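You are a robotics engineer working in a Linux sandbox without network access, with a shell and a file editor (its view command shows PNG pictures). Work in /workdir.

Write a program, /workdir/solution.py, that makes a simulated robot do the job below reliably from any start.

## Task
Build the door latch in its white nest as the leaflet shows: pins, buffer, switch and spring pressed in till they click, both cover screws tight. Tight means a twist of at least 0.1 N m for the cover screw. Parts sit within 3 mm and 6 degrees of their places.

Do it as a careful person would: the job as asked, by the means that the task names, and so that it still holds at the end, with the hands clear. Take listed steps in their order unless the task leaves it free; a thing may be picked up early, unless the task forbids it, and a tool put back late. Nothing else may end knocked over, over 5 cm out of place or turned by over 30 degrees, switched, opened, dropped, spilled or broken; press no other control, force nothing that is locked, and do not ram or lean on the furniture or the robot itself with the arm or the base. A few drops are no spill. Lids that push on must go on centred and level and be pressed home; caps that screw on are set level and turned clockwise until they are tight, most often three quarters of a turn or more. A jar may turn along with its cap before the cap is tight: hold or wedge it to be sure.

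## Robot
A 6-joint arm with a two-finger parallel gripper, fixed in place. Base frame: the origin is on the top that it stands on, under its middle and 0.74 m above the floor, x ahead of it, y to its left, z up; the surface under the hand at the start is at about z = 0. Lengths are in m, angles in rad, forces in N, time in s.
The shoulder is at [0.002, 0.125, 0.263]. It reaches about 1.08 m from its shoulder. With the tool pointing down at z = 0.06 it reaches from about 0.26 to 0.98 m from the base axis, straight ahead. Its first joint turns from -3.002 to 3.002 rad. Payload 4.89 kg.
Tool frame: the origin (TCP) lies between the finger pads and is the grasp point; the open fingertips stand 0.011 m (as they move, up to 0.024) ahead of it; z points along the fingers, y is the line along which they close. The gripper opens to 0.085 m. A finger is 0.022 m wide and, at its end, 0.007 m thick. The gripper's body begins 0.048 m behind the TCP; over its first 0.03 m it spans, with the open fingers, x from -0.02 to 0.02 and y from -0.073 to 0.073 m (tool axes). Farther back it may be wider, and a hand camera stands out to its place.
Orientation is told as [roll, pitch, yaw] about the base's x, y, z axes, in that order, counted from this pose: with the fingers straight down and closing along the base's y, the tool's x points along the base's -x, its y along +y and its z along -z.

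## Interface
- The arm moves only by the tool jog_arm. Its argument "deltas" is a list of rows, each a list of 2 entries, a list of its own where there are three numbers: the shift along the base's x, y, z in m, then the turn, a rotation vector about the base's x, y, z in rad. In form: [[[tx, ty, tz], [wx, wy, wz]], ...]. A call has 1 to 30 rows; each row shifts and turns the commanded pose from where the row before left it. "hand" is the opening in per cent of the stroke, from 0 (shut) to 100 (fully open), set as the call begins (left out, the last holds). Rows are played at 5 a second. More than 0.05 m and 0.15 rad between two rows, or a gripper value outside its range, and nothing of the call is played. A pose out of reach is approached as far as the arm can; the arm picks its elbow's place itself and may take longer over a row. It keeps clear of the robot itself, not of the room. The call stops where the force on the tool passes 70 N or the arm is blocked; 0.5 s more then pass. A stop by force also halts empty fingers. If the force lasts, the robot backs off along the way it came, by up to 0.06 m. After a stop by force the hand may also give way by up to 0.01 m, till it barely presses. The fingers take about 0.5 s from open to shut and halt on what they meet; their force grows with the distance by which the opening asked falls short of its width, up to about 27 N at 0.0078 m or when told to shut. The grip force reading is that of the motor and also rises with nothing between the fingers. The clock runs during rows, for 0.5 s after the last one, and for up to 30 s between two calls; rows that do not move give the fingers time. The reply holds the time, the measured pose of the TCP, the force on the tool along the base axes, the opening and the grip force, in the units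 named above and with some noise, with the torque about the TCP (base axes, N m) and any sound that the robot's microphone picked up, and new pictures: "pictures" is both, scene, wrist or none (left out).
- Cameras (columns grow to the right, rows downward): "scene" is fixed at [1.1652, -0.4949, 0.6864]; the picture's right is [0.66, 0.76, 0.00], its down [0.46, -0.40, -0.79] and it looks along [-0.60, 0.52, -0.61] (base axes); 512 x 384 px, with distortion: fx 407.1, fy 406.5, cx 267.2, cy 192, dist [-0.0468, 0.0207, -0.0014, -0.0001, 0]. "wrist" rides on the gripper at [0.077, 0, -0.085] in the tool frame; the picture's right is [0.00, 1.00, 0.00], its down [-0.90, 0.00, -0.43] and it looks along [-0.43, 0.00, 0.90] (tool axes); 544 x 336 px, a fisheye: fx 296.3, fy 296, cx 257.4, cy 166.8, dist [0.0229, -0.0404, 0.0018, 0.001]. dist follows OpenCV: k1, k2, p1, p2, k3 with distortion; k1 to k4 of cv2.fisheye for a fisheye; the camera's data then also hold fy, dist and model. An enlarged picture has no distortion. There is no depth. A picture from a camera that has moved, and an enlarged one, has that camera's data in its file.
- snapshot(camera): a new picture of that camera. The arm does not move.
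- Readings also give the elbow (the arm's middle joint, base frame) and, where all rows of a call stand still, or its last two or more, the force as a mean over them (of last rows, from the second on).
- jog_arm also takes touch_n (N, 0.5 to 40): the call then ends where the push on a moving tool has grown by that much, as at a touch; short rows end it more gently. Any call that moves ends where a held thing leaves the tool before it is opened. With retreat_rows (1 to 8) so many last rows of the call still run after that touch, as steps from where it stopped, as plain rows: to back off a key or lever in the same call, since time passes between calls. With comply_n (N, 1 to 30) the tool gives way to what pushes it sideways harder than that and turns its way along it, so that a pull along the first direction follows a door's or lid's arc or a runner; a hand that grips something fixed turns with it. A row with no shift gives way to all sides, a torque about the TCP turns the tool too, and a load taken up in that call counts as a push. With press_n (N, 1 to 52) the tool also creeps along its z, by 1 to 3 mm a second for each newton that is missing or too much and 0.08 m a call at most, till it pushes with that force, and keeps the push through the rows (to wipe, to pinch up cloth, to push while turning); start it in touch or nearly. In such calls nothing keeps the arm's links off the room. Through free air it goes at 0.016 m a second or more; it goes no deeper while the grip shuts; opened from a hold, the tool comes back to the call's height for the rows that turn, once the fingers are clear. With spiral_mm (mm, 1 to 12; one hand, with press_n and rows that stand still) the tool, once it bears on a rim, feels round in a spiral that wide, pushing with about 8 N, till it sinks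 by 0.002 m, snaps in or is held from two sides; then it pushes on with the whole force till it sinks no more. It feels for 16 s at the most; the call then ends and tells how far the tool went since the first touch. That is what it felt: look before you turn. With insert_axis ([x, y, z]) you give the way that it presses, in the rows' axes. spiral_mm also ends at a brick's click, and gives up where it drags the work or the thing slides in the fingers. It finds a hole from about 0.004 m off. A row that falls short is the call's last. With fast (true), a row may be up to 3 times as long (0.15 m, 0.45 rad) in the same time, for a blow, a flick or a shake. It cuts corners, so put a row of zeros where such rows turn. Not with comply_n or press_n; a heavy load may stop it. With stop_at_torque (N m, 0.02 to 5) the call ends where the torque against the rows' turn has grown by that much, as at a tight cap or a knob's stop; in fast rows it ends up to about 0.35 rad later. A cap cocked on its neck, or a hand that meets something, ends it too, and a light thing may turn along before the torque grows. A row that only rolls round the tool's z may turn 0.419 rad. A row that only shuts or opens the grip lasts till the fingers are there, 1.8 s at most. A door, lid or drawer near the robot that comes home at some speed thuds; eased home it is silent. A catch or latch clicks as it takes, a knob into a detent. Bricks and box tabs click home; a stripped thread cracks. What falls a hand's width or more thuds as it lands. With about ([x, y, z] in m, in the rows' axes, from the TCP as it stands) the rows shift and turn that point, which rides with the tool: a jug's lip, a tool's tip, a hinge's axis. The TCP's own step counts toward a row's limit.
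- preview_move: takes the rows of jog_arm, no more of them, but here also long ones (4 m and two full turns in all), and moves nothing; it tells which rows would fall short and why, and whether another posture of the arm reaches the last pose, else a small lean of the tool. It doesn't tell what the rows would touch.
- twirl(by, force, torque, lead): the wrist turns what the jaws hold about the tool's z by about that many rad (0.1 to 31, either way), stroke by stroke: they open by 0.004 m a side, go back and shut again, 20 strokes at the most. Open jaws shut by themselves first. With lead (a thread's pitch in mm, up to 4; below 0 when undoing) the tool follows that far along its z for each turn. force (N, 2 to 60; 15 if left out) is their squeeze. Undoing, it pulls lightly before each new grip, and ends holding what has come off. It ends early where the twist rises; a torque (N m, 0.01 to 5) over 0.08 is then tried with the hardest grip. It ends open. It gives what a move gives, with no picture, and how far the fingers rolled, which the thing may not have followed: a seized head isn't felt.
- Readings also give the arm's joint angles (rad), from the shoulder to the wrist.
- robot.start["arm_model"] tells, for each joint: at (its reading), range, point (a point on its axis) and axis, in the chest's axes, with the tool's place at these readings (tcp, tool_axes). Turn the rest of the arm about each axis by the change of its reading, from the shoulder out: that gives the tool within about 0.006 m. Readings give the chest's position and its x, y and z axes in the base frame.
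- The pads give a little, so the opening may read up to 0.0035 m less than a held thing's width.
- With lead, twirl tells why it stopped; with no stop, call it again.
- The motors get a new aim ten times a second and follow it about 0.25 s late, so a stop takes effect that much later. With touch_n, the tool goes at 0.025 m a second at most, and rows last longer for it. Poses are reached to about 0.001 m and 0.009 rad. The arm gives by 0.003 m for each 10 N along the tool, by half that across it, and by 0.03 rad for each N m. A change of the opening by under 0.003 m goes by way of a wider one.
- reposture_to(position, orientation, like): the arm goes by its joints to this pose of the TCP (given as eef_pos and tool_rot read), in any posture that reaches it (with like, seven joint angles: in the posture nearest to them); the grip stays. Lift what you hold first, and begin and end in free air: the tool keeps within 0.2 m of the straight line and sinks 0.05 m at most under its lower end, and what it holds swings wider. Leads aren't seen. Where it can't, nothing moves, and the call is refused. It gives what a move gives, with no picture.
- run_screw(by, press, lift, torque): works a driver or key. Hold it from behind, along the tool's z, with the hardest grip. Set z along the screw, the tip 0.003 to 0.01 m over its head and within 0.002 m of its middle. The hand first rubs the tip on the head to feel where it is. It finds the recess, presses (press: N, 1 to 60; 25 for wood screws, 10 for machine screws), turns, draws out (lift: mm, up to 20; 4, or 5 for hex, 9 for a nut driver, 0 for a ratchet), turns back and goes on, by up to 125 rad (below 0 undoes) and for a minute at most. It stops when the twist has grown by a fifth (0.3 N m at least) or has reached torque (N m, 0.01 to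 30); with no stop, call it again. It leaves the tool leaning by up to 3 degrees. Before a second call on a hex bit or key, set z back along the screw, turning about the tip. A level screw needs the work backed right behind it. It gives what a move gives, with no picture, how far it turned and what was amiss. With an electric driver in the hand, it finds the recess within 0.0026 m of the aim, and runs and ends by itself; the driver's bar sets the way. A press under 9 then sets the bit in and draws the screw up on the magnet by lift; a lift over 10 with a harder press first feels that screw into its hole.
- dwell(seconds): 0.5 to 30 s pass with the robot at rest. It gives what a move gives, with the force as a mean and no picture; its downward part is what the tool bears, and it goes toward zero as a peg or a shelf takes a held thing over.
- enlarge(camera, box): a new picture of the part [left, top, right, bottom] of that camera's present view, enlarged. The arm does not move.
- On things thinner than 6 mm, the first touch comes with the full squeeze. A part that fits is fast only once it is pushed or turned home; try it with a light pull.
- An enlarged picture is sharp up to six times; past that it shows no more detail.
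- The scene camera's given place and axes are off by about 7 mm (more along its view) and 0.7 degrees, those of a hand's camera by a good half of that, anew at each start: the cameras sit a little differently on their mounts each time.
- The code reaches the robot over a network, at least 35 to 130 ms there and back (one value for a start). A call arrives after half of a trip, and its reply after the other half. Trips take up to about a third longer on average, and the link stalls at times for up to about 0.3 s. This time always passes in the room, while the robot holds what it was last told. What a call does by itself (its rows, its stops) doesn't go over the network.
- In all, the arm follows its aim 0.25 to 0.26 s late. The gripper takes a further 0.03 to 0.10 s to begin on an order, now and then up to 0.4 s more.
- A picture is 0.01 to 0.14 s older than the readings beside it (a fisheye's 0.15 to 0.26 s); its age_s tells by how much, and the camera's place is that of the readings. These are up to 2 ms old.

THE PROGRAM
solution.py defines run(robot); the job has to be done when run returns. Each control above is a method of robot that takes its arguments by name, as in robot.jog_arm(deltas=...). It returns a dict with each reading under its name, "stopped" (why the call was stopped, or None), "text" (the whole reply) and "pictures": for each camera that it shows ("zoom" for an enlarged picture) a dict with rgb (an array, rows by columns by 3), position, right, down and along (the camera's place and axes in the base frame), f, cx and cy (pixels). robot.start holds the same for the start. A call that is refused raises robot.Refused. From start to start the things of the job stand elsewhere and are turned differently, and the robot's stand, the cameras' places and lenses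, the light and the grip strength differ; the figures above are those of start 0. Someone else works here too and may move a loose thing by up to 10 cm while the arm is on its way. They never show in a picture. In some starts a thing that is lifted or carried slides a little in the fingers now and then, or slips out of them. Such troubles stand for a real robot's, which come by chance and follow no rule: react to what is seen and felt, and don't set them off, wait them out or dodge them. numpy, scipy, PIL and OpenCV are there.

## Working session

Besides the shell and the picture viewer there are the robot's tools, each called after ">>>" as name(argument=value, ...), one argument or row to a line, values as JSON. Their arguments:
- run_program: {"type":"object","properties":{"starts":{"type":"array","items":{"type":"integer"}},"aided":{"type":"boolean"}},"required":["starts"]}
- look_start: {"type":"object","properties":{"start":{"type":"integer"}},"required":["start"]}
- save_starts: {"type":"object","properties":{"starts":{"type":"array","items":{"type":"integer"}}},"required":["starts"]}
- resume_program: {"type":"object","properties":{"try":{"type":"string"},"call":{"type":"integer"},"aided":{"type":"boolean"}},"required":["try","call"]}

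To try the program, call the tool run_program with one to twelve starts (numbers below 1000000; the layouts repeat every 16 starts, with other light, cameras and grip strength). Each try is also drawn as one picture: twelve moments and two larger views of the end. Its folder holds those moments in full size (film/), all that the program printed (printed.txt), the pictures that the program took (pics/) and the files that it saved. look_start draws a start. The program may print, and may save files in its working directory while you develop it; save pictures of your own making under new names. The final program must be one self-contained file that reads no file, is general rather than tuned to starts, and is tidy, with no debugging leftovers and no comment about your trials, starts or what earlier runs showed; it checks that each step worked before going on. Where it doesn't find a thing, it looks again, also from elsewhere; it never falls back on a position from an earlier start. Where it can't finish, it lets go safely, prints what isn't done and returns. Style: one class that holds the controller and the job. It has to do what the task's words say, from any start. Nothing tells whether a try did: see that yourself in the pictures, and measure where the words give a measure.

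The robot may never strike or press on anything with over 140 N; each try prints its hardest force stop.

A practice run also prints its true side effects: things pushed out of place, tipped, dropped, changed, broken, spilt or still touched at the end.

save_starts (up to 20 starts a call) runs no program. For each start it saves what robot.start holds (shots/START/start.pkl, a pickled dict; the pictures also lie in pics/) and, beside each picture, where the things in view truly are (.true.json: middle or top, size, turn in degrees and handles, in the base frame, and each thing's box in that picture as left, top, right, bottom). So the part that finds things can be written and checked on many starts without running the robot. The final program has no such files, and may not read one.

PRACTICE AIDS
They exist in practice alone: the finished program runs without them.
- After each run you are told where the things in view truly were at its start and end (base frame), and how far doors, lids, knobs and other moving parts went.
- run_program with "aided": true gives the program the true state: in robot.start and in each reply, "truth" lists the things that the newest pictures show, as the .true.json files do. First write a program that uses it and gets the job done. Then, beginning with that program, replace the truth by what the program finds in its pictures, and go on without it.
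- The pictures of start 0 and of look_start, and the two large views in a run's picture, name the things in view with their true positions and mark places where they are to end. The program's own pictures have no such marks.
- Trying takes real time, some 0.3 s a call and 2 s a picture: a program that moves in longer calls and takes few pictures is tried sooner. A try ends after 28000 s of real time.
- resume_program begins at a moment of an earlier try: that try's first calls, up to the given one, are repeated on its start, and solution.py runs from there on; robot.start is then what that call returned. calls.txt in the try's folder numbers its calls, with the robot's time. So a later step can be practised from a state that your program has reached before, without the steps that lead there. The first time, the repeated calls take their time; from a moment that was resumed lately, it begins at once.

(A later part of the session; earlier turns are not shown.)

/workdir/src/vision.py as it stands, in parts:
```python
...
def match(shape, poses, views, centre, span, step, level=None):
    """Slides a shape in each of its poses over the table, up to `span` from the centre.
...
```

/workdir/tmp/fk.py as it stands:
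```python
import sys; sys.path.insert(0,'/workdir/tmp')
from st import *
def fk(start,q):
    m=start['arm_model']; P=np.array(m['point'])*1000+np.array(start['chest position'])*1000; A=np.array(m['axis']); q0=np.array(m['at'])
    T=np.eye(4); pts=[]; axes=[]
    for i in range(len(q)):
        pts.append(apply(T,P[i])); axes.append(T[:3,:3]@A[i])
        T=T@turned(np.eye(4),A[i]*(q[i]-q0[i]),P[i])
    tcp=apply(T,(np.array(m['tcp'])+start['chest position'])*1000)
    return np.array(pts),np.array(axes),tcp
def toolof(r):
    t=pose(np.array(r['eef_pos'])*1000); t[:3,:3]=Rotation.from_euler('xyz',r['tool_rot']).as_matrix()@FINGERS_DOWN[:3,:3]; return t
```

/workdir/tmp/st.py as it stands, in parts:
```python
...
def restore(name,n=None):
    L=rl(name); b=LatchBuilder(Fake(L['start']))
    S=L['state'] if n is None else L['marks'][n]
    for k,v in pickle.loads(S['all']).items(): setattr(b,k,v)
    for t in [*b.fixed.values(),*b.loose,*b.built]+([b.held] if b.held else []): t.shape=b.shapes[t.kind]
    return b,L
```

View /workdir/tmp/a.png

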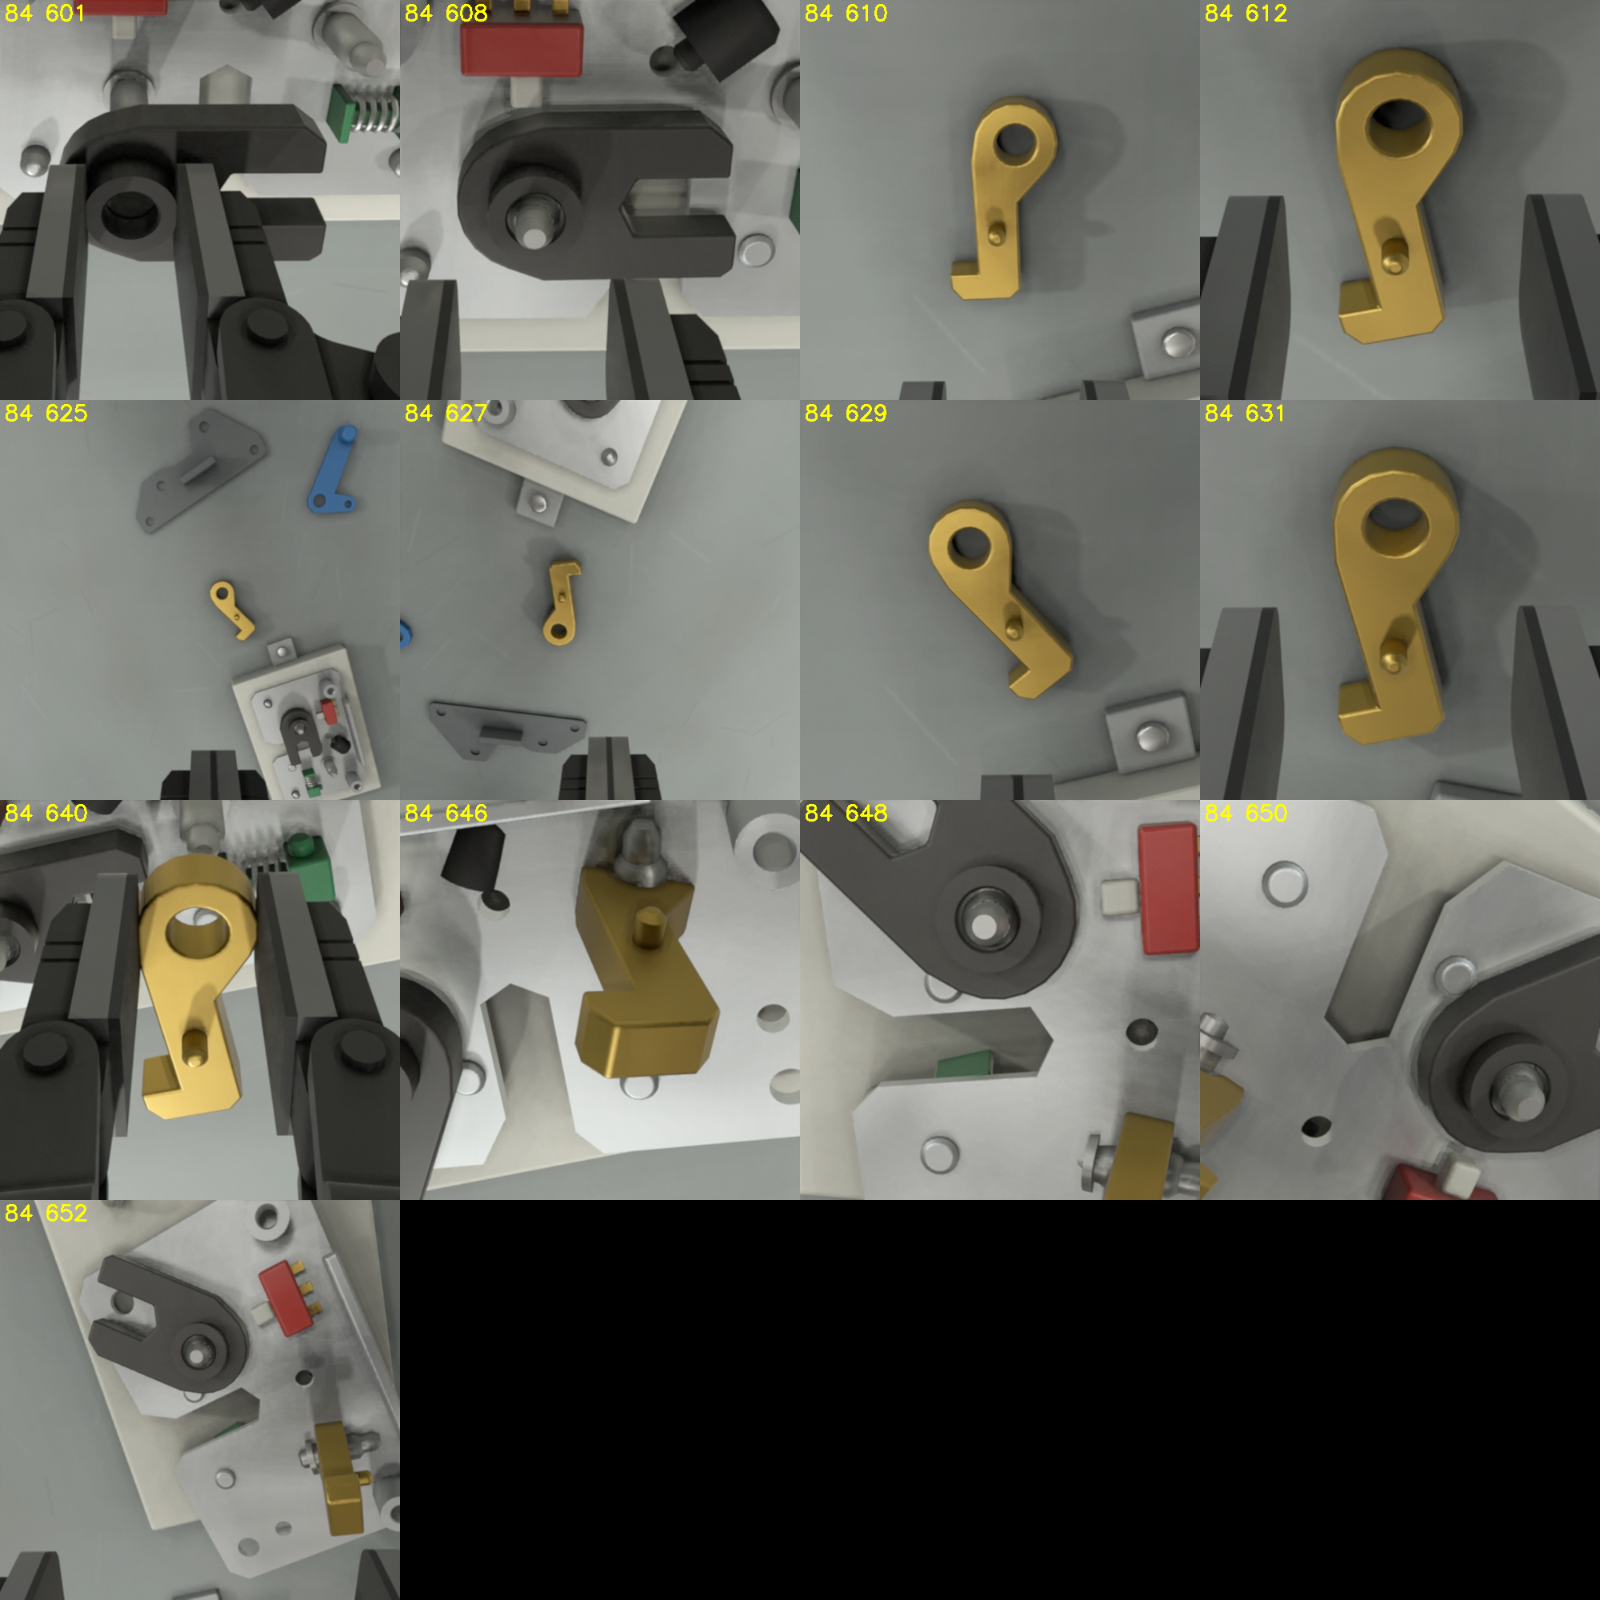

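```bash
cd /workdir; export OMP_NUM_THREADS=1 OPENBLAS_NUM_THREADS=1; grep -ho "heard: [a-z, ]*" runs/0[34]*/trace.txt | sort | uniq -c | sort -rn | head -20; grep -l "pop" runs/*/trace.txt; cat > tmp/y1.py <<'E'
import sys,re,glob,pickle; sys.path.insert(0,'tmp')
from rep import *
for d in sorted(glob.glob('runs/039*')+glob.glob('runs/038*')+glob.glob('runs/041*')):
    try: b,L=restore(d[5:],None)
    except Exception as e: print(d,e); continue
    T=open(d+'/trace.txt').read().split('\n')
    kind=None
    C={n:(name,k,r) for n,name,k,r in L['calls']}
    for l in T:
        m=re.match(r'\[(\d+) \d+s\] (.*)',l)
        if not m: continue
        n=int(m.group(1)); t=m.group(2)
        if t.startswith('find ') : kind=t.split()[1]
        if t.startswith('take_driver'): kind='driver'
        if 'spiral_mm' in t and kind not in('driver',):
            a,p,s=C[n-2][2],C[n-1][2],C[n][2]
            try: print(d[5:],n,kind,'press dz %.1f F %s'%((p['eef_pos'][2]-a['eef_pos'][2])*1e3,p['ft_force']),'spiral d',np.round((np.array(s['eef_pos'])-p['eef_pos'])*1e3,1),t.split('|')[1][:110])
            except Exception as e: print(d,n,e)
    del L
E
python3 tmp/y1.py | cut -c1-230
```

```text
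    236 heard: snap 
     29 heard: thud 
      6 heard: pop 
      1 heard: thud, thud 
      1 heard: pop, thud 
runs/040_start65/trace.txt
runs/040_start73/trace.txt
runs/040_start74/trace.txt
runs/041_start76/trace.txt
runs/041_start84/trace.txt
runs/041_start85/trace.txt
038_start34 44 frame press dz -7.2 F [-0.9, -0.2, -4.8] spiral d [-0.3 -0.4 -5.5]  the tool went since the first touch: [-0.0002, -0.0005, 0.0] / stopped in row 3: it sank and bears again, or 
038_start34 185 claw press dz -13.6 F [0.5, -0.7, -0.7] spiral d [ -0.2  -0.9 -12.5]  the tool went since the first touch: [-0.0003, -0.0009, 0.0] / stopped in row 3: it sank and bears again, or 
038_start34 203 pawl press dz -10.7 F [0.5, -2.9, 1.9] spiral d [  0.2  -0.2 -15.3]  the tool went since the first touch: [0.0001, -0.0006, -0.0144] / stopped in row 3: it sank and bears again, 
038_start34 221 lever press dz -1.7 F [0.7, 0.4, 2.9] spiral d [  0.2   0.5 -11. ]  the tool went since the first touch: [0.0005, 0.0003, -0.0098] / stopped in row 3: it sank and bears again, o
038_start39 46 frame press dz -6.7 F [0.6, 0.5, -3.9] spiral d [-0.1 -0.6 -5. ]  the tool went since the first touch: [-0.0001, -0.0007, -0.0001] / stopped in row 3: it sank and bears again,
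038_start39 88 pin press dz -4.0 F [-3.3, 0.1, 4.9] spiral d [-1.  -0.2 -3. ]  the tool went since the first touch: [-0.0008, -0.0002, -0.0029] / heard: snap / stopped in row 3: it sank an
038_start39 180 claw press dz -13.8 F [0.3, 0.3, -2.1] spiral d [ -0.3  -0.1 -12. ]  the tool went since the first touch: [-0.0008, 0.0001, -0.0001] / stopped in row 3: it sank and bears again, 
038_start39 198 pawl press dz -11.9 F [-0.8, -2.9, 3.0] spiral d [  0.5  -0.2 -11.4]  the tool went since the first touch: [0.0005, -0.0002, -0.0117] / stopped in row 3: it sank and bears again, 
038_start39 221 lever press dz -10.5 F [0.0, -0.7, 0.1] spiral d [ 0.7 -0.3 -6. ]  the tool went since the first touch: [0.0003, -0.0001, 0.0] / stopped in row 3: it sank and bears again, or i
038_start39 265 screw press dz -6.3 F [-0.3, -0.1, 0.6] spiral d [ 0.3  0.  -3.5]  the tool went since the first touch: [0.0, -0.0001, -0.0003] / stopped in row 3: it sank and bears again, or 
038_start39 287 screw press dz -5.3 F [-1.2, -1.1, -0.1] spiral d [-0.6  0.6 -3.4]  the tool went since the first touch: [-0.0004, 0.0003, -0.0003] / stopped in row 3: it sank and bears again, 
038_start40 47 frame press dz -6.9 F [-0.1, -0.3, -2.1] spiral d [ 0.3  0.4 -5.2]  the tool went since the first touch: [0.0001, 0.0004, -0.0003] / stopped in row 3: it sank and bears again, o
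038_start40 174 claw press dz -16.6 F [-0.9, 0.1, -1.1] spiral d [  0.2   0.5 -10.1]  the tool went since the first touch: [0.0003, 0.0011, 0.0] / stopped in row 3: it sank and bears again, or is
038_start40 204 pawl press dz -13.5 F [1.2, -0.3, -0.8] spiral d [-0.5 -0.2 -9.5]  the tool went since the first touch: [-0.0006, 0.0, -0.0001] / stopped in row 3: it sank and bears again, or 
038_start40 228 lever press dz -10.4 F [-0.1, 0.6, 1.5] spiral d [-0.4 -1.2 -5.1]  the tool went since the first touch: [-0.0001, -0.0009, 0.0002] / stopped in row 3: it sank and bears again, 
038_start40 277 screw press dz -5.9 F [-1.1, -0.3, 1.8] spiral d [-0.5 -0.5 -2.8]  the tool went since the first touch: [-0.0003, -0.0003, -0.0002] / stopped in row 3: it sank and bears again,
038_start40 299 screw press dz -5.8 F [-0.7, 0.1, -0.1] spiral d [-0.7 -0.2 -3.5]  the tool went since the first touch: [-0.0004, 0.0, -0.0001] / stopped in row 3: it sank and bears again, or 
038_start43 87 pin press dz -3.7 F [-0.6, 2.0, 4.7] spiral d [ 0.2  0.7 -2.7]  the tool went since the first touch: [0.0004, 0.0007, -0.0026] / heard: snap / stopped in row 3: it sank and 
038_start43 270 claw press dz -14.4 F [-2.0, -2.9, -0.6] spiral d [ -0.5  -1.2 -11.1]  the tool went since the first touch: [-0.0003, -0.001, 0.0] / stopped in row 3: it sank and bears again, or i
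038_start43 288 pawl press dz -11.9 F [-2.9, 0.9, 0.1] spiral d [ -0.8  -0.5 -10.1]  the tool went since the first touch: [-0.0009, 0.0, 0.0] / stopped in row 3: it sank and bears again, or is h
038_start43 312 lever press dz -9.9 F [-0.5, -0.3, -0.4] spiral d [-1.1  1.2 -6.5]  the tool went since the first touch: [-0.0008, 0.0012, -0.0061] / stopped in row 3: it sank and bears again, 
038_start43 329 cover press dz -6.2 F [-3.8, -1.7, -1.1] spiral d [-1.3  1.3 -3.2]  the tool went since the first touch: [-0.0015, 0.0012, -0.0004] F [-1.8, -1.6, 5.0] w 0.0058
038_start43 354 screw press dz -5.9 F [-0.5, -0.9, 1.0] spiral d [-0.7 -1.1 -2.3]  the tool went since the first touch: [0.0, -0.0006, -0.0002] / stopped in row 3: it sank and bears again, or 
038_start43 398 screw press dz -5.9 F [0.3, -0.4, 0.0] spiral d [ 8.1  3.8 -5.7]  the tool went since the first touch: [0.0081, 0.0037, -0.0045] / stopped in row 3: the held thing left the to
039_start48 49 frame press dz -6.4 F [-2.1, -0.5, -1.9] spiral d [-0.5 -0.5 -7.2]  the tool went since the first touch: [-0.0005, -0.0002, 0.0] / stopped in row 3: it sank and bears again, or 
039_start48 73 pin press dz -2.7 F [-0.8, -0.3, 5.0] spiral d [-1.2 -0.4 -3.2]  the tool went since the first touch: [-0.0011, 0.0, -0.0035] / heard: snap / stopped in row 3: it sank and be
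039_start48 206 claw press dz -12.7 F [-0.4, 0.1, -1.5] spiral d [ -0.3   0.7 -13.1]  the tool went since the first touch: [-0.0004, 0.0008, 0.0] / stopped in row 3: it sank and bears again, or i
039_start48 226 pawl press dz -11.6 F [-1.4, -2.1, 1.3] spiral d [ -0.5  -1.3 -14. ]  the tool went since the first touch: [-0.0006, -0.0012, 0.0] / stopped in row 3: it sank and bears again, or 
039_start48 246 lever press dz -9.7 F [-1.0, 0.1, -0.7] spiral d [-1.8  0.  -5.2]  the tool went since the first touch: [-0.0014, -0.0001, 0.0005] / stopped in row 3: it sank and bears again, 
039_start48 294 screw press dz -5.5 F [-0.4, 0.0, 0.7] spiral d [ 0.3 -1.1 -3.9]  the tool went since the first touch: [-0.0002, -0.0005, -0.0001] / stopped in row 3: it sank and bears again,
039_start48 319 screw press dz -6.5 F [-0.3, -0.7, 1.1] spiral d [ 0.  -0.9 -2.6]  the tool went since the first touch: [-0.0002, -0.0004, -0.0002] / stopped in row 3: it sank and bears again,
039_start50 44 frame press dz -6.6 F [-1.3, 1.7, -1.1] spiral d [-0.6  0.1 -6.8]  the tool went since the first touch: [-0.0002, -0.0001, -0.005] / stopped in row 3: it sank and bears again, 
039_start50 177 claw press dz -12.2 F [-0.6, 0.3, -1.0] spiral d [ -0.2  -0.4 -13.8]  the tool went since the first touch: [-0.0005, -0.0007, -0.0003] / stopped in row 3: it sank and bears again,
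039_start50 200 pawl press dz -11.9 F [-0.3, -0.3, 0.5] spiral d [ -0.1   0.8 -15.1]  the tool went since the first touch: [-0.0003, 0.0006, -0.0009] / stopped in row 3: it sank and bears again, 
039_start50 217 lever press dz -9.4 F [-0.2, 1.0, 1.4] spiral d [ 0.2  0.6 -6.1]  the tool went since the first touch: [0.0004, 0.0006, -0.0011] F [3.0, 2.2, 6.9] w 0.0175
039_start50 234 cover press dz -6.1 F [-1.3, -1.0, -0.3] spiral d [-0.7 -0.8 -5. ]  the tool went since the first touch: [-0.0009, -0.0012, -0.0011] / stopped in row 3: it sank and bears again,
039_start50 272 screw press dz -5.3 F [0.0, -0.9, -0.3] spiral d [ 0.3 -0.4 -3.5]  the tool went since the first touch: [0.0002, -0.0002, -0.0003] / stopped in row 3: it sank and bears again, 
039_start50 294 screw press dz -6.1 F [0.1, 0.2, -0.4] spiral d [ 0.5 -0.3 -2.1]  the tool went since the first touch: [0.0, -0.0003, -0.0003] / stopped in row 3: it sank and bears again, or 
039_start51 44 frame press dz -6.9 F [-0.4, 1.2, -3.2] spiral d [-0.3 -0.6 -5.3]  the tool went since the first touch: [-0.0005, -0.0004, -0.0001] / stopped in row 3: it sank and bears again,
039_start51 227 claw press dz -13.4 F [-0.4, 0.6, 0.0] spiral d [ -0.2   1.  -13.3]  the tool went since the first touch: [-0.0003, 0.001, -0.0006] / stopped in row 3: it sank and bears again, o
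039_start51 247 pawl press dz -13.1 F [-0.8, -1.1, -1.2] spiral d [ -0.1  -1.1 -10.9]  the tool went since the first touch: [0.0, -0.001, 0.0002] / stopped in row 3: it sank and bears again, or is
039_start51 275 lever press dz -9.4 F [0.3, -0.1, 0.3] spiral d [-2.  -0.2 -7.3]  the tool went since the first touch: [-0.001, 0.0003, -0.0004] / stopped in row 3: it sank and bears again, o
039_start51 300 cover press dz -6.9 F [-0.4, 0.0, -0.4] spiral d [-1.1 -1.  -2.9]  the tool went since the first touch: [-0.001, -0.0009, -0.0004] / stopped in row 3: it sank and bears again, 
039_start51 323 screw press dz -5.5 F [-0.4, 0.0, -0.4] spiral d [-0.5 -0.3 -4.6]  the tool went since the first touch: [-0.0003, -0.0002, -0.0004] / stopped in row 3: it sank and bears again,
039_start51 344 screw press dz -6.1 F [-0.3, -1.1, -0.2] spiral d [-0.4 -0.6 -3.1]  the tool went since the first touch: [-0.0001, -0.0004, -0.0004] / stopped in row 3: it sank and bears again,
039_start52 47 frame press dz -4.9 F [-0.3, 1.2, -0.3] spiral d [-1.1 -0.3 -6.7]  the tool went since the first touch: [-0.001, -0.0003, -0.006] / stopped in row 3: it sank and bears again, o
039_start52 73 pin press dz -3.0 F [-2.3, 0.2, 5.9] spiral d [-0.5  0.1 -2.5]  the tool went since the first touch: [-0.0006, -0.0001, -0.0008] / heard: snap / stopped in row 3: it sank an
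039_start52 198 claw press dz -11.7 F [-1.9, -1.4, -0.6] spiral d [ -0.5  -1.5 -14.3]  the tool went since the first touch: [-0.0004, -0.0013, 0.0] / stopped in row 3: it sank and bears again, or 
039_start52 215 pawl press dz -14.0 F [0.7, -0.2, -0.6] spiral d [ 0.4  1.5 -9.5]  the tool went since the first touch: [0.0002, 0.0012, -0.0005] F [2.1, 1.2, 7.1] w 0.0217
039_start52 239 lever press dz -10.4 F [-1.1, -0.6, -0.4] spiral d [-1.   0.7 -6. ]  the tool went since the first touch: [-0.0011, 0.0001, -0.0038] / stopped in row 3: it sank and bears again, 
039_start52 257 cover press dz -4.5 F [-2.5, 0.3, 1.4] spiral d [-0.7 -0.9 -4.8]  the tool went since the first touch: [-0.0011, -0.0014, -0.0046] / stopped in row 3: it sank and bears again,
039_start52 285 screw press dz -4.7 F [0.7, -0.3, 0.0] spiral d [ 0.6 -0.8 -4.5]  the tool went since the first touch: [0.0008, -0.0006, -0.0007] / stopped in row 3: it sank and bears again, 
039_start52 324 screw press dz -5.5 F [-0.3, 0.0, 0.3] spiral d [ 0.4  0.5 -4. ]  the tool went since the first touch: [0.0003, 0.0003, -0.0007] / stopped in row 3: it sank and bears again, o
039_start53 45 frame press dz -7.5 F [2.8, 1.9, -2.5] spiral d [-0.7  0.  -6.4]  the tool went since the first touch: [-0.0006, 0.0003, -0.0002] / stopped in row 3: it sank and bears again, 
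039_start53 64 pin press dz -3.5 F [-0.7, 2.5, 5.5] spiral d [ 0.3  0.3 -3. ]  the tool went since the first touch: [0.0003, 0.0002, -0.0029] / heard: snap / stopped in row 3: it sank and 
039_start53 170 claw press dz -12.5 F [1.0, -0.6, -1.5] spiral d [  0.7   0.5 -14.6]  the tool went since the first touch: [0.001, 0.0004, -0.0006] F [6.3, 1.1, 5.2] w 0.0179
039_start53 194 pawl press dz -10.1 F [-0.7, -2.4, 1.2] spiral d [ -0.4  -1.5 -15.9]  the tool went since the first touch: [-0.0005, -0.0012, -0.0007] / stopped in row 3: it sank and bears again,
039_start53 212 lever press dz -9.0 F [0.6, 0.2, -0.5] spiral d [ 0.9 -1.  -9.5]  the tool went since the first touch: [0.001, -0.001, -0.0022] F [0.6, -2.1, 5.8] w 0.0118
039_start53 239 cover press dz -5.7 F [-1.4, 0.5, 0.0] spiral d [-1.4  0.  -4.2]  the tool went since the first touch: [-0.0013, 0.0002, -0.0002] / stopped in row 3: it sank and bears again, 
039_start53 259 screw press dz -5.6 F [-0.2, -0.2, 0.2] spiral d [-0.5 -0.1 -3.7]  the tool went since the first touch: [-0.0001, -0.0002, -0.0004] / stopped in row 3: it sank and bears again,
039_start53 282 screw press dz -5.8 F [0.1, 0.4, -0.2] spiral d [-0.4 -0.1 -2.6]  the tool went since the first touch: [-0.0003, -0.0003, -0.0002] / stopped in row 3: it sank and bears again,
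039_start54 46 frame press dz -7.0 F [-0.1, -1.7, -3.6] spiral d [-0.2 -0.3 -4.4]  the tool went since the first touch: [-0.0002, -0.0003, -0.0001] / stopped in row 3: it sank and bears again,
039_start54 197 claw press dz -11.5 F [-1.6, 1.3, -1.5] spiral d [ -1.   -0.9 -13.8]  the tool went since the first touch: [-0.0009, -0.0008, 0.0] / stopped in row 3: it sank and bears again, or 
039_start54 217 pawl press dz -12.9 F [-1.1, -2.9, 0.6] spiral d [0.3 0.8 0. ]  stopped in row 1: the held thing left the tool; the commanded pose is now the measured one F [0.6, 0.2, 0.2] 
039_start54 240 pawl press dz -14.6 F [0.1, -1.0, -0.3] spiral d [  0.4   0.4 -10.9]  the tool went since the first touch: [0.0001, 0.0003, -0.0003] F [-3.6, -1.7, 5.6] w 0.022
039_start54 264 lever press dz -10.0 F [1.2, -0.4, 1.1] spiral d [-0.7  0.1 -5.8]  the tool went since the first touch: [-0.0006, -0.0001, 0.0002] / stopped in row 3: it sank and bears again, 
039_start54 310 screw press dz -5.6 F [0.6, -0.5, 0.7] spiral d [ 0.   0.4 -2.1]  the tool went since the first touch: [0.0, 0.0004, -0.0002] / stopped in row 3: it sank and bears again, or i
039_start54 342 screw press dz -5.7 F [0.0, 0.9, -0.1] spiral d [ 0.1 -0.1 -4. ]  the tool went since the first touch: [-0.0002, -0.0002, -0.0002] / stopped in row 3: it sank and bears again,
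039_start56 49 frame press dz -4.7 F [-1.6, 0.4, -0.9] spiral d [-0.7  1.4 -7.9]  the tool went since the first touch: [-0.0003, 0.0012, -0.0071] / stopped in row 3: it sank and bears again, 
039_start56 98 pin press dz -3.1 F [-0.5, 1.9, 4.7] spiral d [ 0.1  0.4 -3. ]  the tool went since the first touch: [0.0, 0.0005, -0.0029] / heard: snap / stopped in row 3: it sank and bea
039_start56 200 claw press dz -13.3 F [-0.2, 1.2, -0.8] spiral d [ -0.8   0.8 -12.9]  the tool went since the first touch: [-0.0005, 0.0011, -0.0002] / stopped in row 3: it sank and bears again, 
039_start56 220 pawl press dz -10.9 F [2.2, 0.0, 2.3] spiral d [  0.8  -0.1 -11.9]  the tool went since the first touch: [0.0011, 0.0002, 0.0] / stopped in row 3: it sank and bears again, or is
039_start56 269 lever press dz -9.9 F [0.1, -0.2, 0.7] spiral d [ 0.4  0.1 -6.4]  the tool went since the first touch: [0.0, 0.0008, -0.0051] / stopped in row 3: it sank and bears again, or i
039_start56 325 screw press dz -6.0 F [-0.3, 0.8, 0.3] spiral d [-0.8 -0.8 -2.8]  the tool went since the first touch: [-0.0001, -0.0004, -0.0003] / stopped in row 3: it sank and bears again,
039_start56 367 screw press dz -3.7 F [-0.6, 0.7, 3.9] spiral d [-0.3 -0.9 -5.8]  the tool went since the first touch: [-0.0006, -0.0007, -0.0061] / stopped in row 3: it sank and bears again,
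039_start57 49 frame press dz -4.9 F [-2.0, 1.4, 0.1] spiral d [-0.4 -0.6 -6. ]  the tool went since the first touch: [-0.0007, -0.0007, -0.0055] / stopped in row 3: it sank and bears again,
039_start57 71 pin press dz -3.5 F [-2.4, -0.7, 4.9] spiral d [-0.3  0.  -2.7]  the tool went since the first touch: [-0.0003, 0.0001, -0.0008] / heard: snap / stopped in row 3: it sank and
< truncated lines 89-150 >
....0, -0.8, 0.3] spiral d [ 0.2  1.  -5.4]  the tool went since the first touch: [0.0002, 0.0012, -0.0017] / stopped in row 3: it sank and bears again, o
041_start79 663 screw press dz -6.7 F [1.2, -0.7, -0.1] spiral d [-0.7  0.6 -4. ]  the tool went since the first touch: [-0.0004, 0.0004, -0.0009] / stopped in row 3: it sank and bears again, 
041_start80 71 frame press dz -8.0 F [1.4, -1.2, -3.5] spiral d [-0.1 -0.8 -5.6]  the tool went since the first touch: [-0.0001, -0.0006, -0.0001] / stopped in row 3: it sank and bears again,
041_start80 160 pin press dz -1.4 F [1.6, -2.1, 9.1] spiral d [-0.4  0.5  0. ]  the tool went since the first touch: [-0.0005, 0.0005, 0.0] / heard: snap / stopped in row 3: it sank and bea
041_start80 364 buffer press dz -0.1 F [-1.3, 0.4, 9.9] spiral d [ 0.  -0.3  0.6]  the tool went since the first touch: [0.0001, -0.0003, 0.0006] / stopped in row 3: it sank and bears again, o
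041_start80 580 claw press dz -13.9 F [0.9, 0.3, -0.5] spiral d [  0.7  -0.2 -13.2]  the tool went since the first touch: [0.001, 0.0, -0.0001] / stopped in row 3: it sank and bears again, or is
041_start80 623 pawl press dz -13.5 F [0.1, -1.2, -0.7] spiral d [ 0.5  0.4 -9.5]  the tool went since the first touch: [0.0002, 0.0005, -0.0007] F [-1.8, 0.1, 7.7] w 0.0219
041_start80 672 lever press dz -10.1 F [0.7, 0.9, 0.8] spiral d [ 1.3 -0.9 -6.4]  the tool went since the first touch: [0.0006, -0.0007, -0.0005] F [1.9, -0.4, 5.7] w 0.0181
041_start80 863 screw press dz -5.2 F [-0.3, 0.3, 0.6] spiral d [-0.3 -0.6 -3.8]  the tool went since the first touch: [-0.0003, -0.0004, -0.0036] / stopped in row 3: it sank and bears again,
041_start81 258 buffer press dz -1.6 F [-0.5, 1.7, 12.3] spiral d [0.2 0.8 0.4]  the tool went since the first touch: [0.0005, 0.0007, 0.0004] / stopped in row 3: it sank and bears again, or
041_start81 463 claw press dz -8.7 F [-1.3, -0.2, 2.7] spiral d [ -0.3  -0.8 -11.5]  the tool went since the first touch: [-0.0005, -0.0007, -0.0112] / stopped in row 3: it sank and bears again,
041_start81 510 pawl press dz -13.0 F [-0.4, 0.0, -0.8] spiral d [  1.1  -0.2 -12.5]  the tool went since the first touch: [0.0006, -0.0002, -0.0011] F [-2.3, 6.0, 6.3] w 0.0222
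041_start81 763 lever press dz -9.8 F [-0.1, 1.0, 0.0] spiral d [ 0.4 -0.6 -6.2]  the tool went since the first touch: [0.0003, -0.0006, 0.0001] / stopped in row 3: it sank and bears again, o
041_start81 802 cover press dz -6.1 F [-1.1, -1.2, -1.4] spiral d [-0.5 -0.9 -3.3]  the tool went since the first touch: [-0.0005, -0.0009, -0.0004] F [1.1, 2.9, -0.5] w 0.006
041_start81 851 screw press dz -4.5 F [-0.1, -0.3, 0.0] spiral d [-0.3 -0.4 -5.1]  the tool went since the first touch: [-0.0005, -0.0005, 0.0002] / stopped in row 3: it sank and bears again, 
041_start82 382 spring press dz -0.3 F [-1.0, 0.3, 9.4] spiral d [ 2.2  0.5 -0.1]  the tool went since the first touch: [0.0019, 0.0006, -0.0001] F [-0.1, 3.8, 7.2] w 0.012
041_start82 447 claw press dz -13.2 F [-0.5, 1.1, -0.7] spiral d [ -0.3  -0.2 -13.9]  the tool went since the first touch: [-0.0007, -0.0003, 0.0001] / stopped in row 3: it sank and bears again, 
041_start82 486 pawl press dz -11.3 F [0.1, -1.2, 0.1] spiral d [  0.3  -1.1 -10.2]  the tool went since the first touch: [0.0002, -0.0013, 0.0004] / stopped in row 3: it sank and bears again, o
041_start82 622 screw press dz -5.0 F [-0.6, -0.1, 0.0] spiral d [ 0.6  0.1 -4.4]  the tool went since the first touch: [0.0001, 0.0003, -0.0002] / stopped in row 3: it sank and bears again, o
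041_start82 677 screw press dz -4.8 F [-0.3, 0.3, 0.1] spiral d [ 1.5  1.1 -4.4]  the tool went since the first touch: [0.0012, 0.0006, -0.0007] F [-5.6, -2.5, 10.4] w 0.0103
041_start83 549 lever press dz -10.2 F [0.1, 0.5, 0.3] spiral d [-0.4  1.5 -6.3]  the tool went since the first touch: [-0.0001, 0.001, 0.0001] / stopped in row 3: it sank and bears again, or
041_start83 648 screw press dz -5.0 F [0.4, 0.0, 0.2] spiral d [-1.2 -0.5 -3.7]  the tool went since the first touch: [-0.0006, -0.0005, -0.0002] / stopped in row 3: it sank and bears again,
041_start83 717 screw press dz -5.5 F [0.1, -0.1, 0.1] spiral d [ 0.  -1.2 -3. ]  the tool went since the first touch: [0.0001, -0.0007, -0.0003] / stopped in row 3: it sank and bears again, 
041_start84 71 frame press dz -7.4 F [0.3, 0.8, -3.9] spiral d [ 0.  -0.4 -5.5]  the tool went since the first touch: [-0.0002, -0.0004, -0.0001] / stopped in row 3: it sank and bears again,
041_start84 232 pin press dz -3.0 F [-0.8, 0.4, 6.3] spiral d [ 1.3 -1.  -4.4]  the tool went since the first touch: [0.0011, -0.001, -0.0045] / stopped in row 3: it sank and bears again, o
041_start84 234 pin press dz -0.2 F [-1.3, 0.0, 9.5] spiral d [0.2 2.2 0.4]  the tool went since the first touch: [0.0005, 0.0022, 0.0003] / stopped in row 3: it sank and bears again, or
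041_start84 537 spring press dz -0.2 F [-1.4, 0.9, 9.8] spiral d [-1.1  2.4 -0.2]  the tool went since the first touch: [-0.001, 0.0022, -0.0001] F [-5.5, -1.1, 8.8] w 0.0119
041_start84 605 claw press dz -13.6 F [-1.3, 0.6, -0.3] spiral d [ -1.4  -0.2 -13.9]  the tool went since the first touch: [-0.001, -0.0005, -0.0001] / stopped in row 3: it sank and bears again, 
041_start84 643 pawl press dz -10.2 F [-1.9, 1.0, 2.6] spiral d [ -5.2 -18.4 -11.2]  the tool went since the first touch: [-0.0052, -0.0178, -0.0052] / heard: pop, thud / stopped in row 3: the f
041_start84 787 lever press dz -2.1 F [0.4, -1.0, 1.7] spiral d [ 1.3 -3.3 -5.9]  the tool went since the first touch: [0.0013, -0.0031, -0.0057] F [-1.6, 0.4, 7.8] w 0.0119
041_start84 793 lever press dz -2.5 F [0.0, 0.0, 4.0] spiral d [-2.5  4.2 -3.2]  the tool went since the first touch: [-0.0023, 0.0041, -0.0034] F [-1.6, -1.5, 8.4] w 0.0119
041_start84 799 lever press dz -2.1 F [-0.5, -0.7, 2.6] spiral d [ 1.   0.9 -2. ]  the tool went since the first touch: [0.0007, 0.0011, -0.0017] F [-2.8, 5.4, 7.2] w 0.0119
041_start84 822 lever press dz -1.2 F [-0.6, 0.6, 5.6] spiral d [-0.2  5.6 -2.7]  the tool went since the first touch: [-0.0002, 0.0055, -0.0025] F [-1.4, -1.4, 7.2] w 0.0178
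041_start84 856 lever press dz -0.1 F [-0.9, 0.8, 2.9] spiral d [-0.8  3.4 -6.9]  the tool went since the first touch: [-0.0012, 0.0033, -0.0068] / stopped in row 3: it sank and bears again, 
041_start84 862 lever press dz -5.4 F [-0.4, -0.6, 4.1] spiral d [-2.6  2.8 -5.6]  the tool went since the first touch: [-0.0024, 0.0029, -0.0055] F [0.0, -0.3, 5.9] w 0.0121
041_start84 868 lever press dz -5.2 F [0.1, -1.0, 2.2] spiral d [-2.6 -0.8 -5.9]  the tool went since the first touch: [-0.0026, -0.0007, -0.0056] / stopped in row 3: it sank and bears again,
041_start84 892 lever press dz -5.2 F [0.3, 0.3, 3.3] spiral d [ 0.6  0.6 -7.9]  the tool went since the first touch: [0.0005, 0.0005, -0.007] / stopped in row 3: it sank and bears again, or
041_start84 899 lever press dz -3.4 F [-0.9, 0.2, 3.9] spiral d [-1.1  1.4 -5.2]  the tool went since the first touch: [-0.0013, 0.0015, -0.005] / stopped in row 3: it sank and bears again, o
041_start84 906 lever press dz -4.7 F [-0.8, -0.2, 3.3] spiral d [-1.9  1.2 -5.7]  the tool went since the first touch: [-0.002, 0.0015, -0.0056] / stopped in row 3: it sank and bears again, o
041_start84 928 lever press dz -6.0 F [-0.3, 1.4, 3.5] spiral d [-3.1  1.9 -5.2]  the tool went since the first touch: [-0.0032, 0.0019, -0.0055] / stopped in row 3: it sank and bears again, 
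041_start84 934 lever press dz -3.8 F [-1.2, 0.5, 3.4] spiral d [ 0.6  0.2 -4.4]  the tool went since the first touch: [0.0007, 0.0002, -0.0045] / stopped in row 3: it sank and bears again, o
041_start84 940 lever press dz -7.6 F [0.5, 1.4, 2.3] spiral d [-4.8  0.7 -6.8]  the tool went since the first touch: [-0.0043, 0.0012, -0.0063] F [0.1, 0.4, 7.8] w 0.0123
041_start84 962 lever press dz -9.5 F [0.8, 0.4, 1.4] spiral d [ 1.1 -0.5 -6.2]  the tool went since the first touch: [0.0008, -0.0006, -0.0031] F [0.6, 3.7, 3.9] w 0.0116
041_start84 986 lever press dz -4.0 F [-0.5, 1.2, 3.3] spiral d [-0.3  0.  -5.8]  the tool went since the first touch: [0.0004, 0.0002, -0.0054] / stopped in row 3: it sank and bears again, o
041_start84 992 lever press dz -3.3 F [-0.5, 0.0, 3.3] spiral d [ 0.3 -1.1 -5.7]  the tool went since the first touch: [0.0, -0.001, -0.005] / stopped in row 3: it sank and bears again, or is
041_start84 998 lever press dz -4.2 F [-0.6, 0.4, 4.9] spiral d [-0.6 -0.7 -5.3]  the tool went since the first touch: [-0.0005, -0.0008, -0.0051] / stopped in row 3: it sank and bears again,
041_start84 1022 lever press dz -9.0 F [-0.2, 0.0, 2.9] spiral d [-1.5  1.2 -4.8]  the tool went since the first touch: [-0.0016, 0.0013, -0.0043] F [-1.3, -2.6, 8.0] w 0.0118
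041_start84 1028 lever press dz -8.5 F [-0.7, 0.8, 5.0] spiral d [ 0.7  1.8 -2.7]  the tool went since the first touch: [0.0006, 0.002, -0.0029] F [0.7, 2.9, 6.6] w 0.0118
041_start84 1034 lever press dz -7.5 F [2.0, 1.6, 4.6] spiral d [-4.2  1.5 -4.8]  the tool went since the first touch: [-0.0042, 0.0016, -0.0049] F [-1.6, 1.4, 5.6] w 0.0119
041_start84 1058 lever press dz -10.1 F [1.4, 0.1, 2.2] spiral d [ 0.7  1.1 -5.6]  the tool went since the first touch: [0.0004, 0.0012, -0.0046] F [-1.0, -0.6, 6.9] w 0.0122
041_start84 1082 lever press dz -9.0 F [-0.2, 0.5, 3.7] spiral d [-0.4 -0.5 -3.3]  the tool went since the first touch: [-0.0005, -0.0006, -0.003] F [0.2, -1.4, 6.1] w 0.012
041_start84 1160 cover press dz -4.9 F [-1.3, 0.4, 3.5] spiral d [-2.4  0.4 -3. ]  the tool went since the first touch: [-0.0025, 0.0006, -0.0029] F [-1.2, 4.2, 7.6] w 0.0059
041_start84 1350 screw press dz -5.5 F [-0.2, -0.3, 0.2] spiral d [ -0.3   1.4 -21.3]  the tool went since the first touch: [-0.0004, 0.0016, -0.0002] F [-1.2, 1.2, 8.3] w 0.0111
041_start84 1389 screw press dz -5.3 F [-0.3, 0.7, 0.3] spiral d [  2.7  -1.7 -21. ]  the tool went since the first touch: [0.0029, -0.0015, -0.0147] / stopped in row 3: it sank and bears again, 
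041_start85 69 frame press dz -6.8 F [-0.2, 0.9, -3.7] spiral d [ 0.   0.  -5.7]  the tool went since the first touch: [-0.0004, 0.0002, -0.0001] / stopped in row 3: it sank and bears again, 
041_start85 549 claw press dz -11.6 F [0.5, 1.3, 1.6] spiral d [ -0.4   0.5 -15.5]  the tool went since the first touch: [-0.0005, 0.0006, -0.0002] / stopped in row 3: it sank and bears again, 
041_start85 668 lever press dz -9.4 F [0.3, 0.7, 0.0] spiral d [ 1.4  1.8 -8. ]  the tool went since the first touch: [0.0023, 0.0013, -0.0005] F [-7.3, -2.4, 8.2] w 0.0121
041_start85 694 lever press dz -9.5 F [0.3, 0.5, 0.5] spiral d [-0.8 -0.3 -7. ]  the tool went since the first touch: [-0.0004, -0.0001, 0.0] / stopped in row 3: it sank and bears again, or 
041_start85 830 screw press dz -4.3 F [-2.5, 0.0, 3.3] spiral d [ 8.2 -1.1 -4.2]  the tool went since the first touch: [0.008, -0.0011, -0.0043] / stopped in row 3: the held thing left the to
041_start86 63 frame press dz -5.8 F [-1.6, -2.0, -1.9] spiral d [-0.3 -1.5 -6.9]  the tool went since the first touch: [-0.0002, -0.001, -0.0001] / stopped in row 3: it sank and bears again, 
041_start86 251 pin press dz -2.9 F [-1.9, -0.8, 4.9] spiral d [ 0.3  0.2 -3. ]  the tool went since the first touch: [0.0003, 0.0001, -0.0032] / stopped in row 3: it sank and bears again, o
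041_start86 253 pin press dz -0.1 F [-1.5, -0.9, 10.0] spiral d [-0.5  0.   0.6]  the tool went since the first touch: [-0.0006, -0.0001, 0.0007] / stopped in row 3: it sank and bears again, 
041_start86 645 claw press dz -13.9 F [0.4, 0.8, -2.0] spiral d [ -0.8   0.3 -13. ]  the tool went since the first touch: [-0.0008, 0.0, 0.0] / stopped in row 3: it sank and bears again, or is h
041_start86 756 pawl press dz -10.2 F [2.4, -3.1, 0.6] spiral d [  0.5  -0.6 -10.9]  the tool went since the first touch: [0.0004, -0.0007, 0.0002] / stopped in row 3: it sank and bears again, o
041_start86 802 lever press dz -10.2 F [0.4, 0.3, 0.0] spiral d [ 0.1  0.  -7.6]  the tool went since the first touch: [0.0003, 0.0, -0.0017] F [-3.9, -4.2, 6.1] w 0.0179
041_start86 826 lever press dz -10.7 F [0.3, 0.9, -0.2] spiral d [ 1.2 -0.6 -8.4]  the tool went since the first touch: [0.0007, -0.0002, -0.0013] F [-6.1, 0.3, 6.7] w 0.0117
041_start86 851 lever press dz -10.5 F [-0.4, 0.0, -1.3] spiral d [ 0.2  0.7 -9.1]  the tool went since the first touch: [0.0003, 0.0004, -0.0021] F [5.5, -9.0, 6.9] w 0.0113
041_start86 877 lever press dz -10.6 F [0.8, 0.0, 0.9] spiral d [  3.2  -1.7 -16.6]  the tool went since the first touch: [0.003, -0.0018, -0.0089] / stopped in row 3: it sank and bears again, o
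041_start86 991 screw press dz -5.5 F [0.4, 0.2, 0.0] spiral d [-1.  -0.2 -4.9]  the tool went since the first touch: [-0.001, -0.0004, -0.0027] / stopped in row 3: it sank and bears again, 
041_start87 64 frame press dz -7.7 F [0.5, 0.2, -4.6] spiral d [-0.2 -0.5 -6.1]  the tool went since the first touch: [-0.0005, -0.0003, -0.0001] / stopped in row 3: it sank and bears again,
041_start87 218 pin press dz -3.1 F [-0.5, -0.6, 7.8] spiral d [ 2.2  1.6 -3.1]  the tool went since the first touch: [0.0024, 0.0017, -0.0028] F [-2.0, 1.1, 6.2] w 0.0099
041_start87 220 pin press dz -0.1 F [-3.9, 2.4, 10.9] spiral d [-0.9  2.   0.1]  the tool went since the first touch: [-0.0011, 0.0022, 0.0001] F [-4.7, -2.5, 8.9] w 0.0099
041_start87 251 pin press dz -2.1 F [-1.7, 0.9, 5.4] spiral d [-3.6  0.9 -3.7]  the tool went since the first touch: [-0.0035, 0.0009, -0.0038] F [7.4, 2.3, 3.3] w 0.0098
041_start87 253 pin press dz -0.1 F [6.6, 0.4, 10.1] spiral d [ 2.7  1.1 -0.4]  the tool went since the first touch: [0.0025, 0.0011, -0.0002] F [-4.4, -6.7, 9.5] w 0.0094
041_start87 369 buffer press dz -4.1 F [-2.0, 1.5, 6.4] spiral d [-3.1  0.4 -1.5]  the tool went since the first touch: [-0.0031, 0.0004, -0.0016] / stopped in row 3: it sank and bears again, 
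041_start87 371 buffer press dz -0.4 F [-1.4, 0.1, 9.8] spiral d [ 8.3 -2.5 -0.3]  the tool went since the first touch: [0.0082, -0.0026, 0.0] F [-0.3, 3.5, 7.6] w 0.0147
041_start87 606 claw press dz -14.1 F [0.6, -0.3, -1.8] spiral d [ -0.6   0.6 -14.2]  the tool went since the first touch: [-0.0006, 0.0007, -0.0007] / stopped in row 3: it sank and bears again, 
041_start87 652 pawl press dz -12.9 F [-0.7, 1.5, -0.2] spiral d [  0.1   1.3 -10.7]  the tool went since the first touch: [0.0001, 0.0015, -0.0002] F [4.0, -3.4, 4.8] w 0.0216
041_start87 700 lever press dz -10.6 F [0.6, 0.0, 0.6] spiral d [ 1.3  0.7 -8.9]  the tool went since the first touch: [0.0015, 0.0004, -0.002] F [-2.9, -0.8, 6.6] w 0.0114
041_start87 751 cover press dz -6.7 F [-0.8, 0.0, -0.9] spiral d [-0.2 -0.5 -4. ]  the tool went since the first touch: [-0.0004, -0.0007, -0.0002] / stopped in row 3: it sank and bears again,
041_start87 799 screw press dz -5.0 F [-1.0, -0.5, -0.3] spiral d [-0.6  0.1 -4.6]  the tool went since the first touch: [-0.0006, 0.0, -0.001] / stopped in row 3: it sank and bears again, or i
```

```bash
cd /workdir; for d in runs/03[6-9]* runs/04*; do awk -v d=$d '/\] find /{k=$4} /\] lower True/{l=$0} /press_home/{p=p" "$4"/"$5} /heard:.*(snap|click)/{c=1} /install DONE/{ if((k=="pin"||k=="buffer"||k=="switch"||k=="spring")&&!c) print d,k,"NOCLICK",p; c=0;p=""}' $d/trace.txt; done; echo; grep -h "press_home" runs/03[6-9]*/trace.txt runs/04*/trace.txt | awk '{print $4,$5}' | sort -k2,2 -k1,1n | awk '{a[$2]=a[$2]" "$1} END{for(k in a) print k, a[k]}' | cut -c1-1500
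```

```text
runs/041_start78 spring NOCLICK  -0.57/False
runs/041_start82 spring NOCLICK  -0.5/False
runs/041_start84 spring NOCLICK  -0.32/False

True  -0.41 -0.34 -0.27 -0.17 -0.16 -0.16 -0.12 -0.12 -0.07 -0.07 -0.0 0.02 0.02 0.02 0.03 0.03 0.03 0.04 0.07 0.1 0.13 0.13 0.15 0.15 0.15 0.17 0.18 0.18 0.2 0.2 0.23 0.24 0.25 0.25 0.27 0.28 0.28 0.29 0.29 0.3 0.33 0.34 0.34 0.37 0.39 0.42 0.42 0.43 0.49
False  -0.57 -0.5 -0.32 -0.31 -0.17 -0.17 -0.12 -0.11 -0.11 -0.1 -0.08 -0.07 -0.07 -0.06 -0.05 -0.04 -0.03 -0.03 -0.02 -0.02 -0.01 -0.01 -0.0 0.02 0.02 0.02 0.02 0.02 0.03 0.04 0.04 0.07 0.08 0.09 0.1 0.1 0.11 0.12 0.12 0.12 0.13 0.13 0.13 0.14 0.14 0.16 0.16 0.17 0.17 0.18 0.18 0.18 0.18 0.19 0.19 0.19 0.19 0.24 0.24 0.25 0.26 0.28 0.29 0.32 0.34 0.37 1.49 1.49 1.49 1.49 1.59 1.69 3.35 11.94 12.04 13.19awk: fatal: cannot open file `runs/037_start8/trace.txt' for reading: No such file or directory
```

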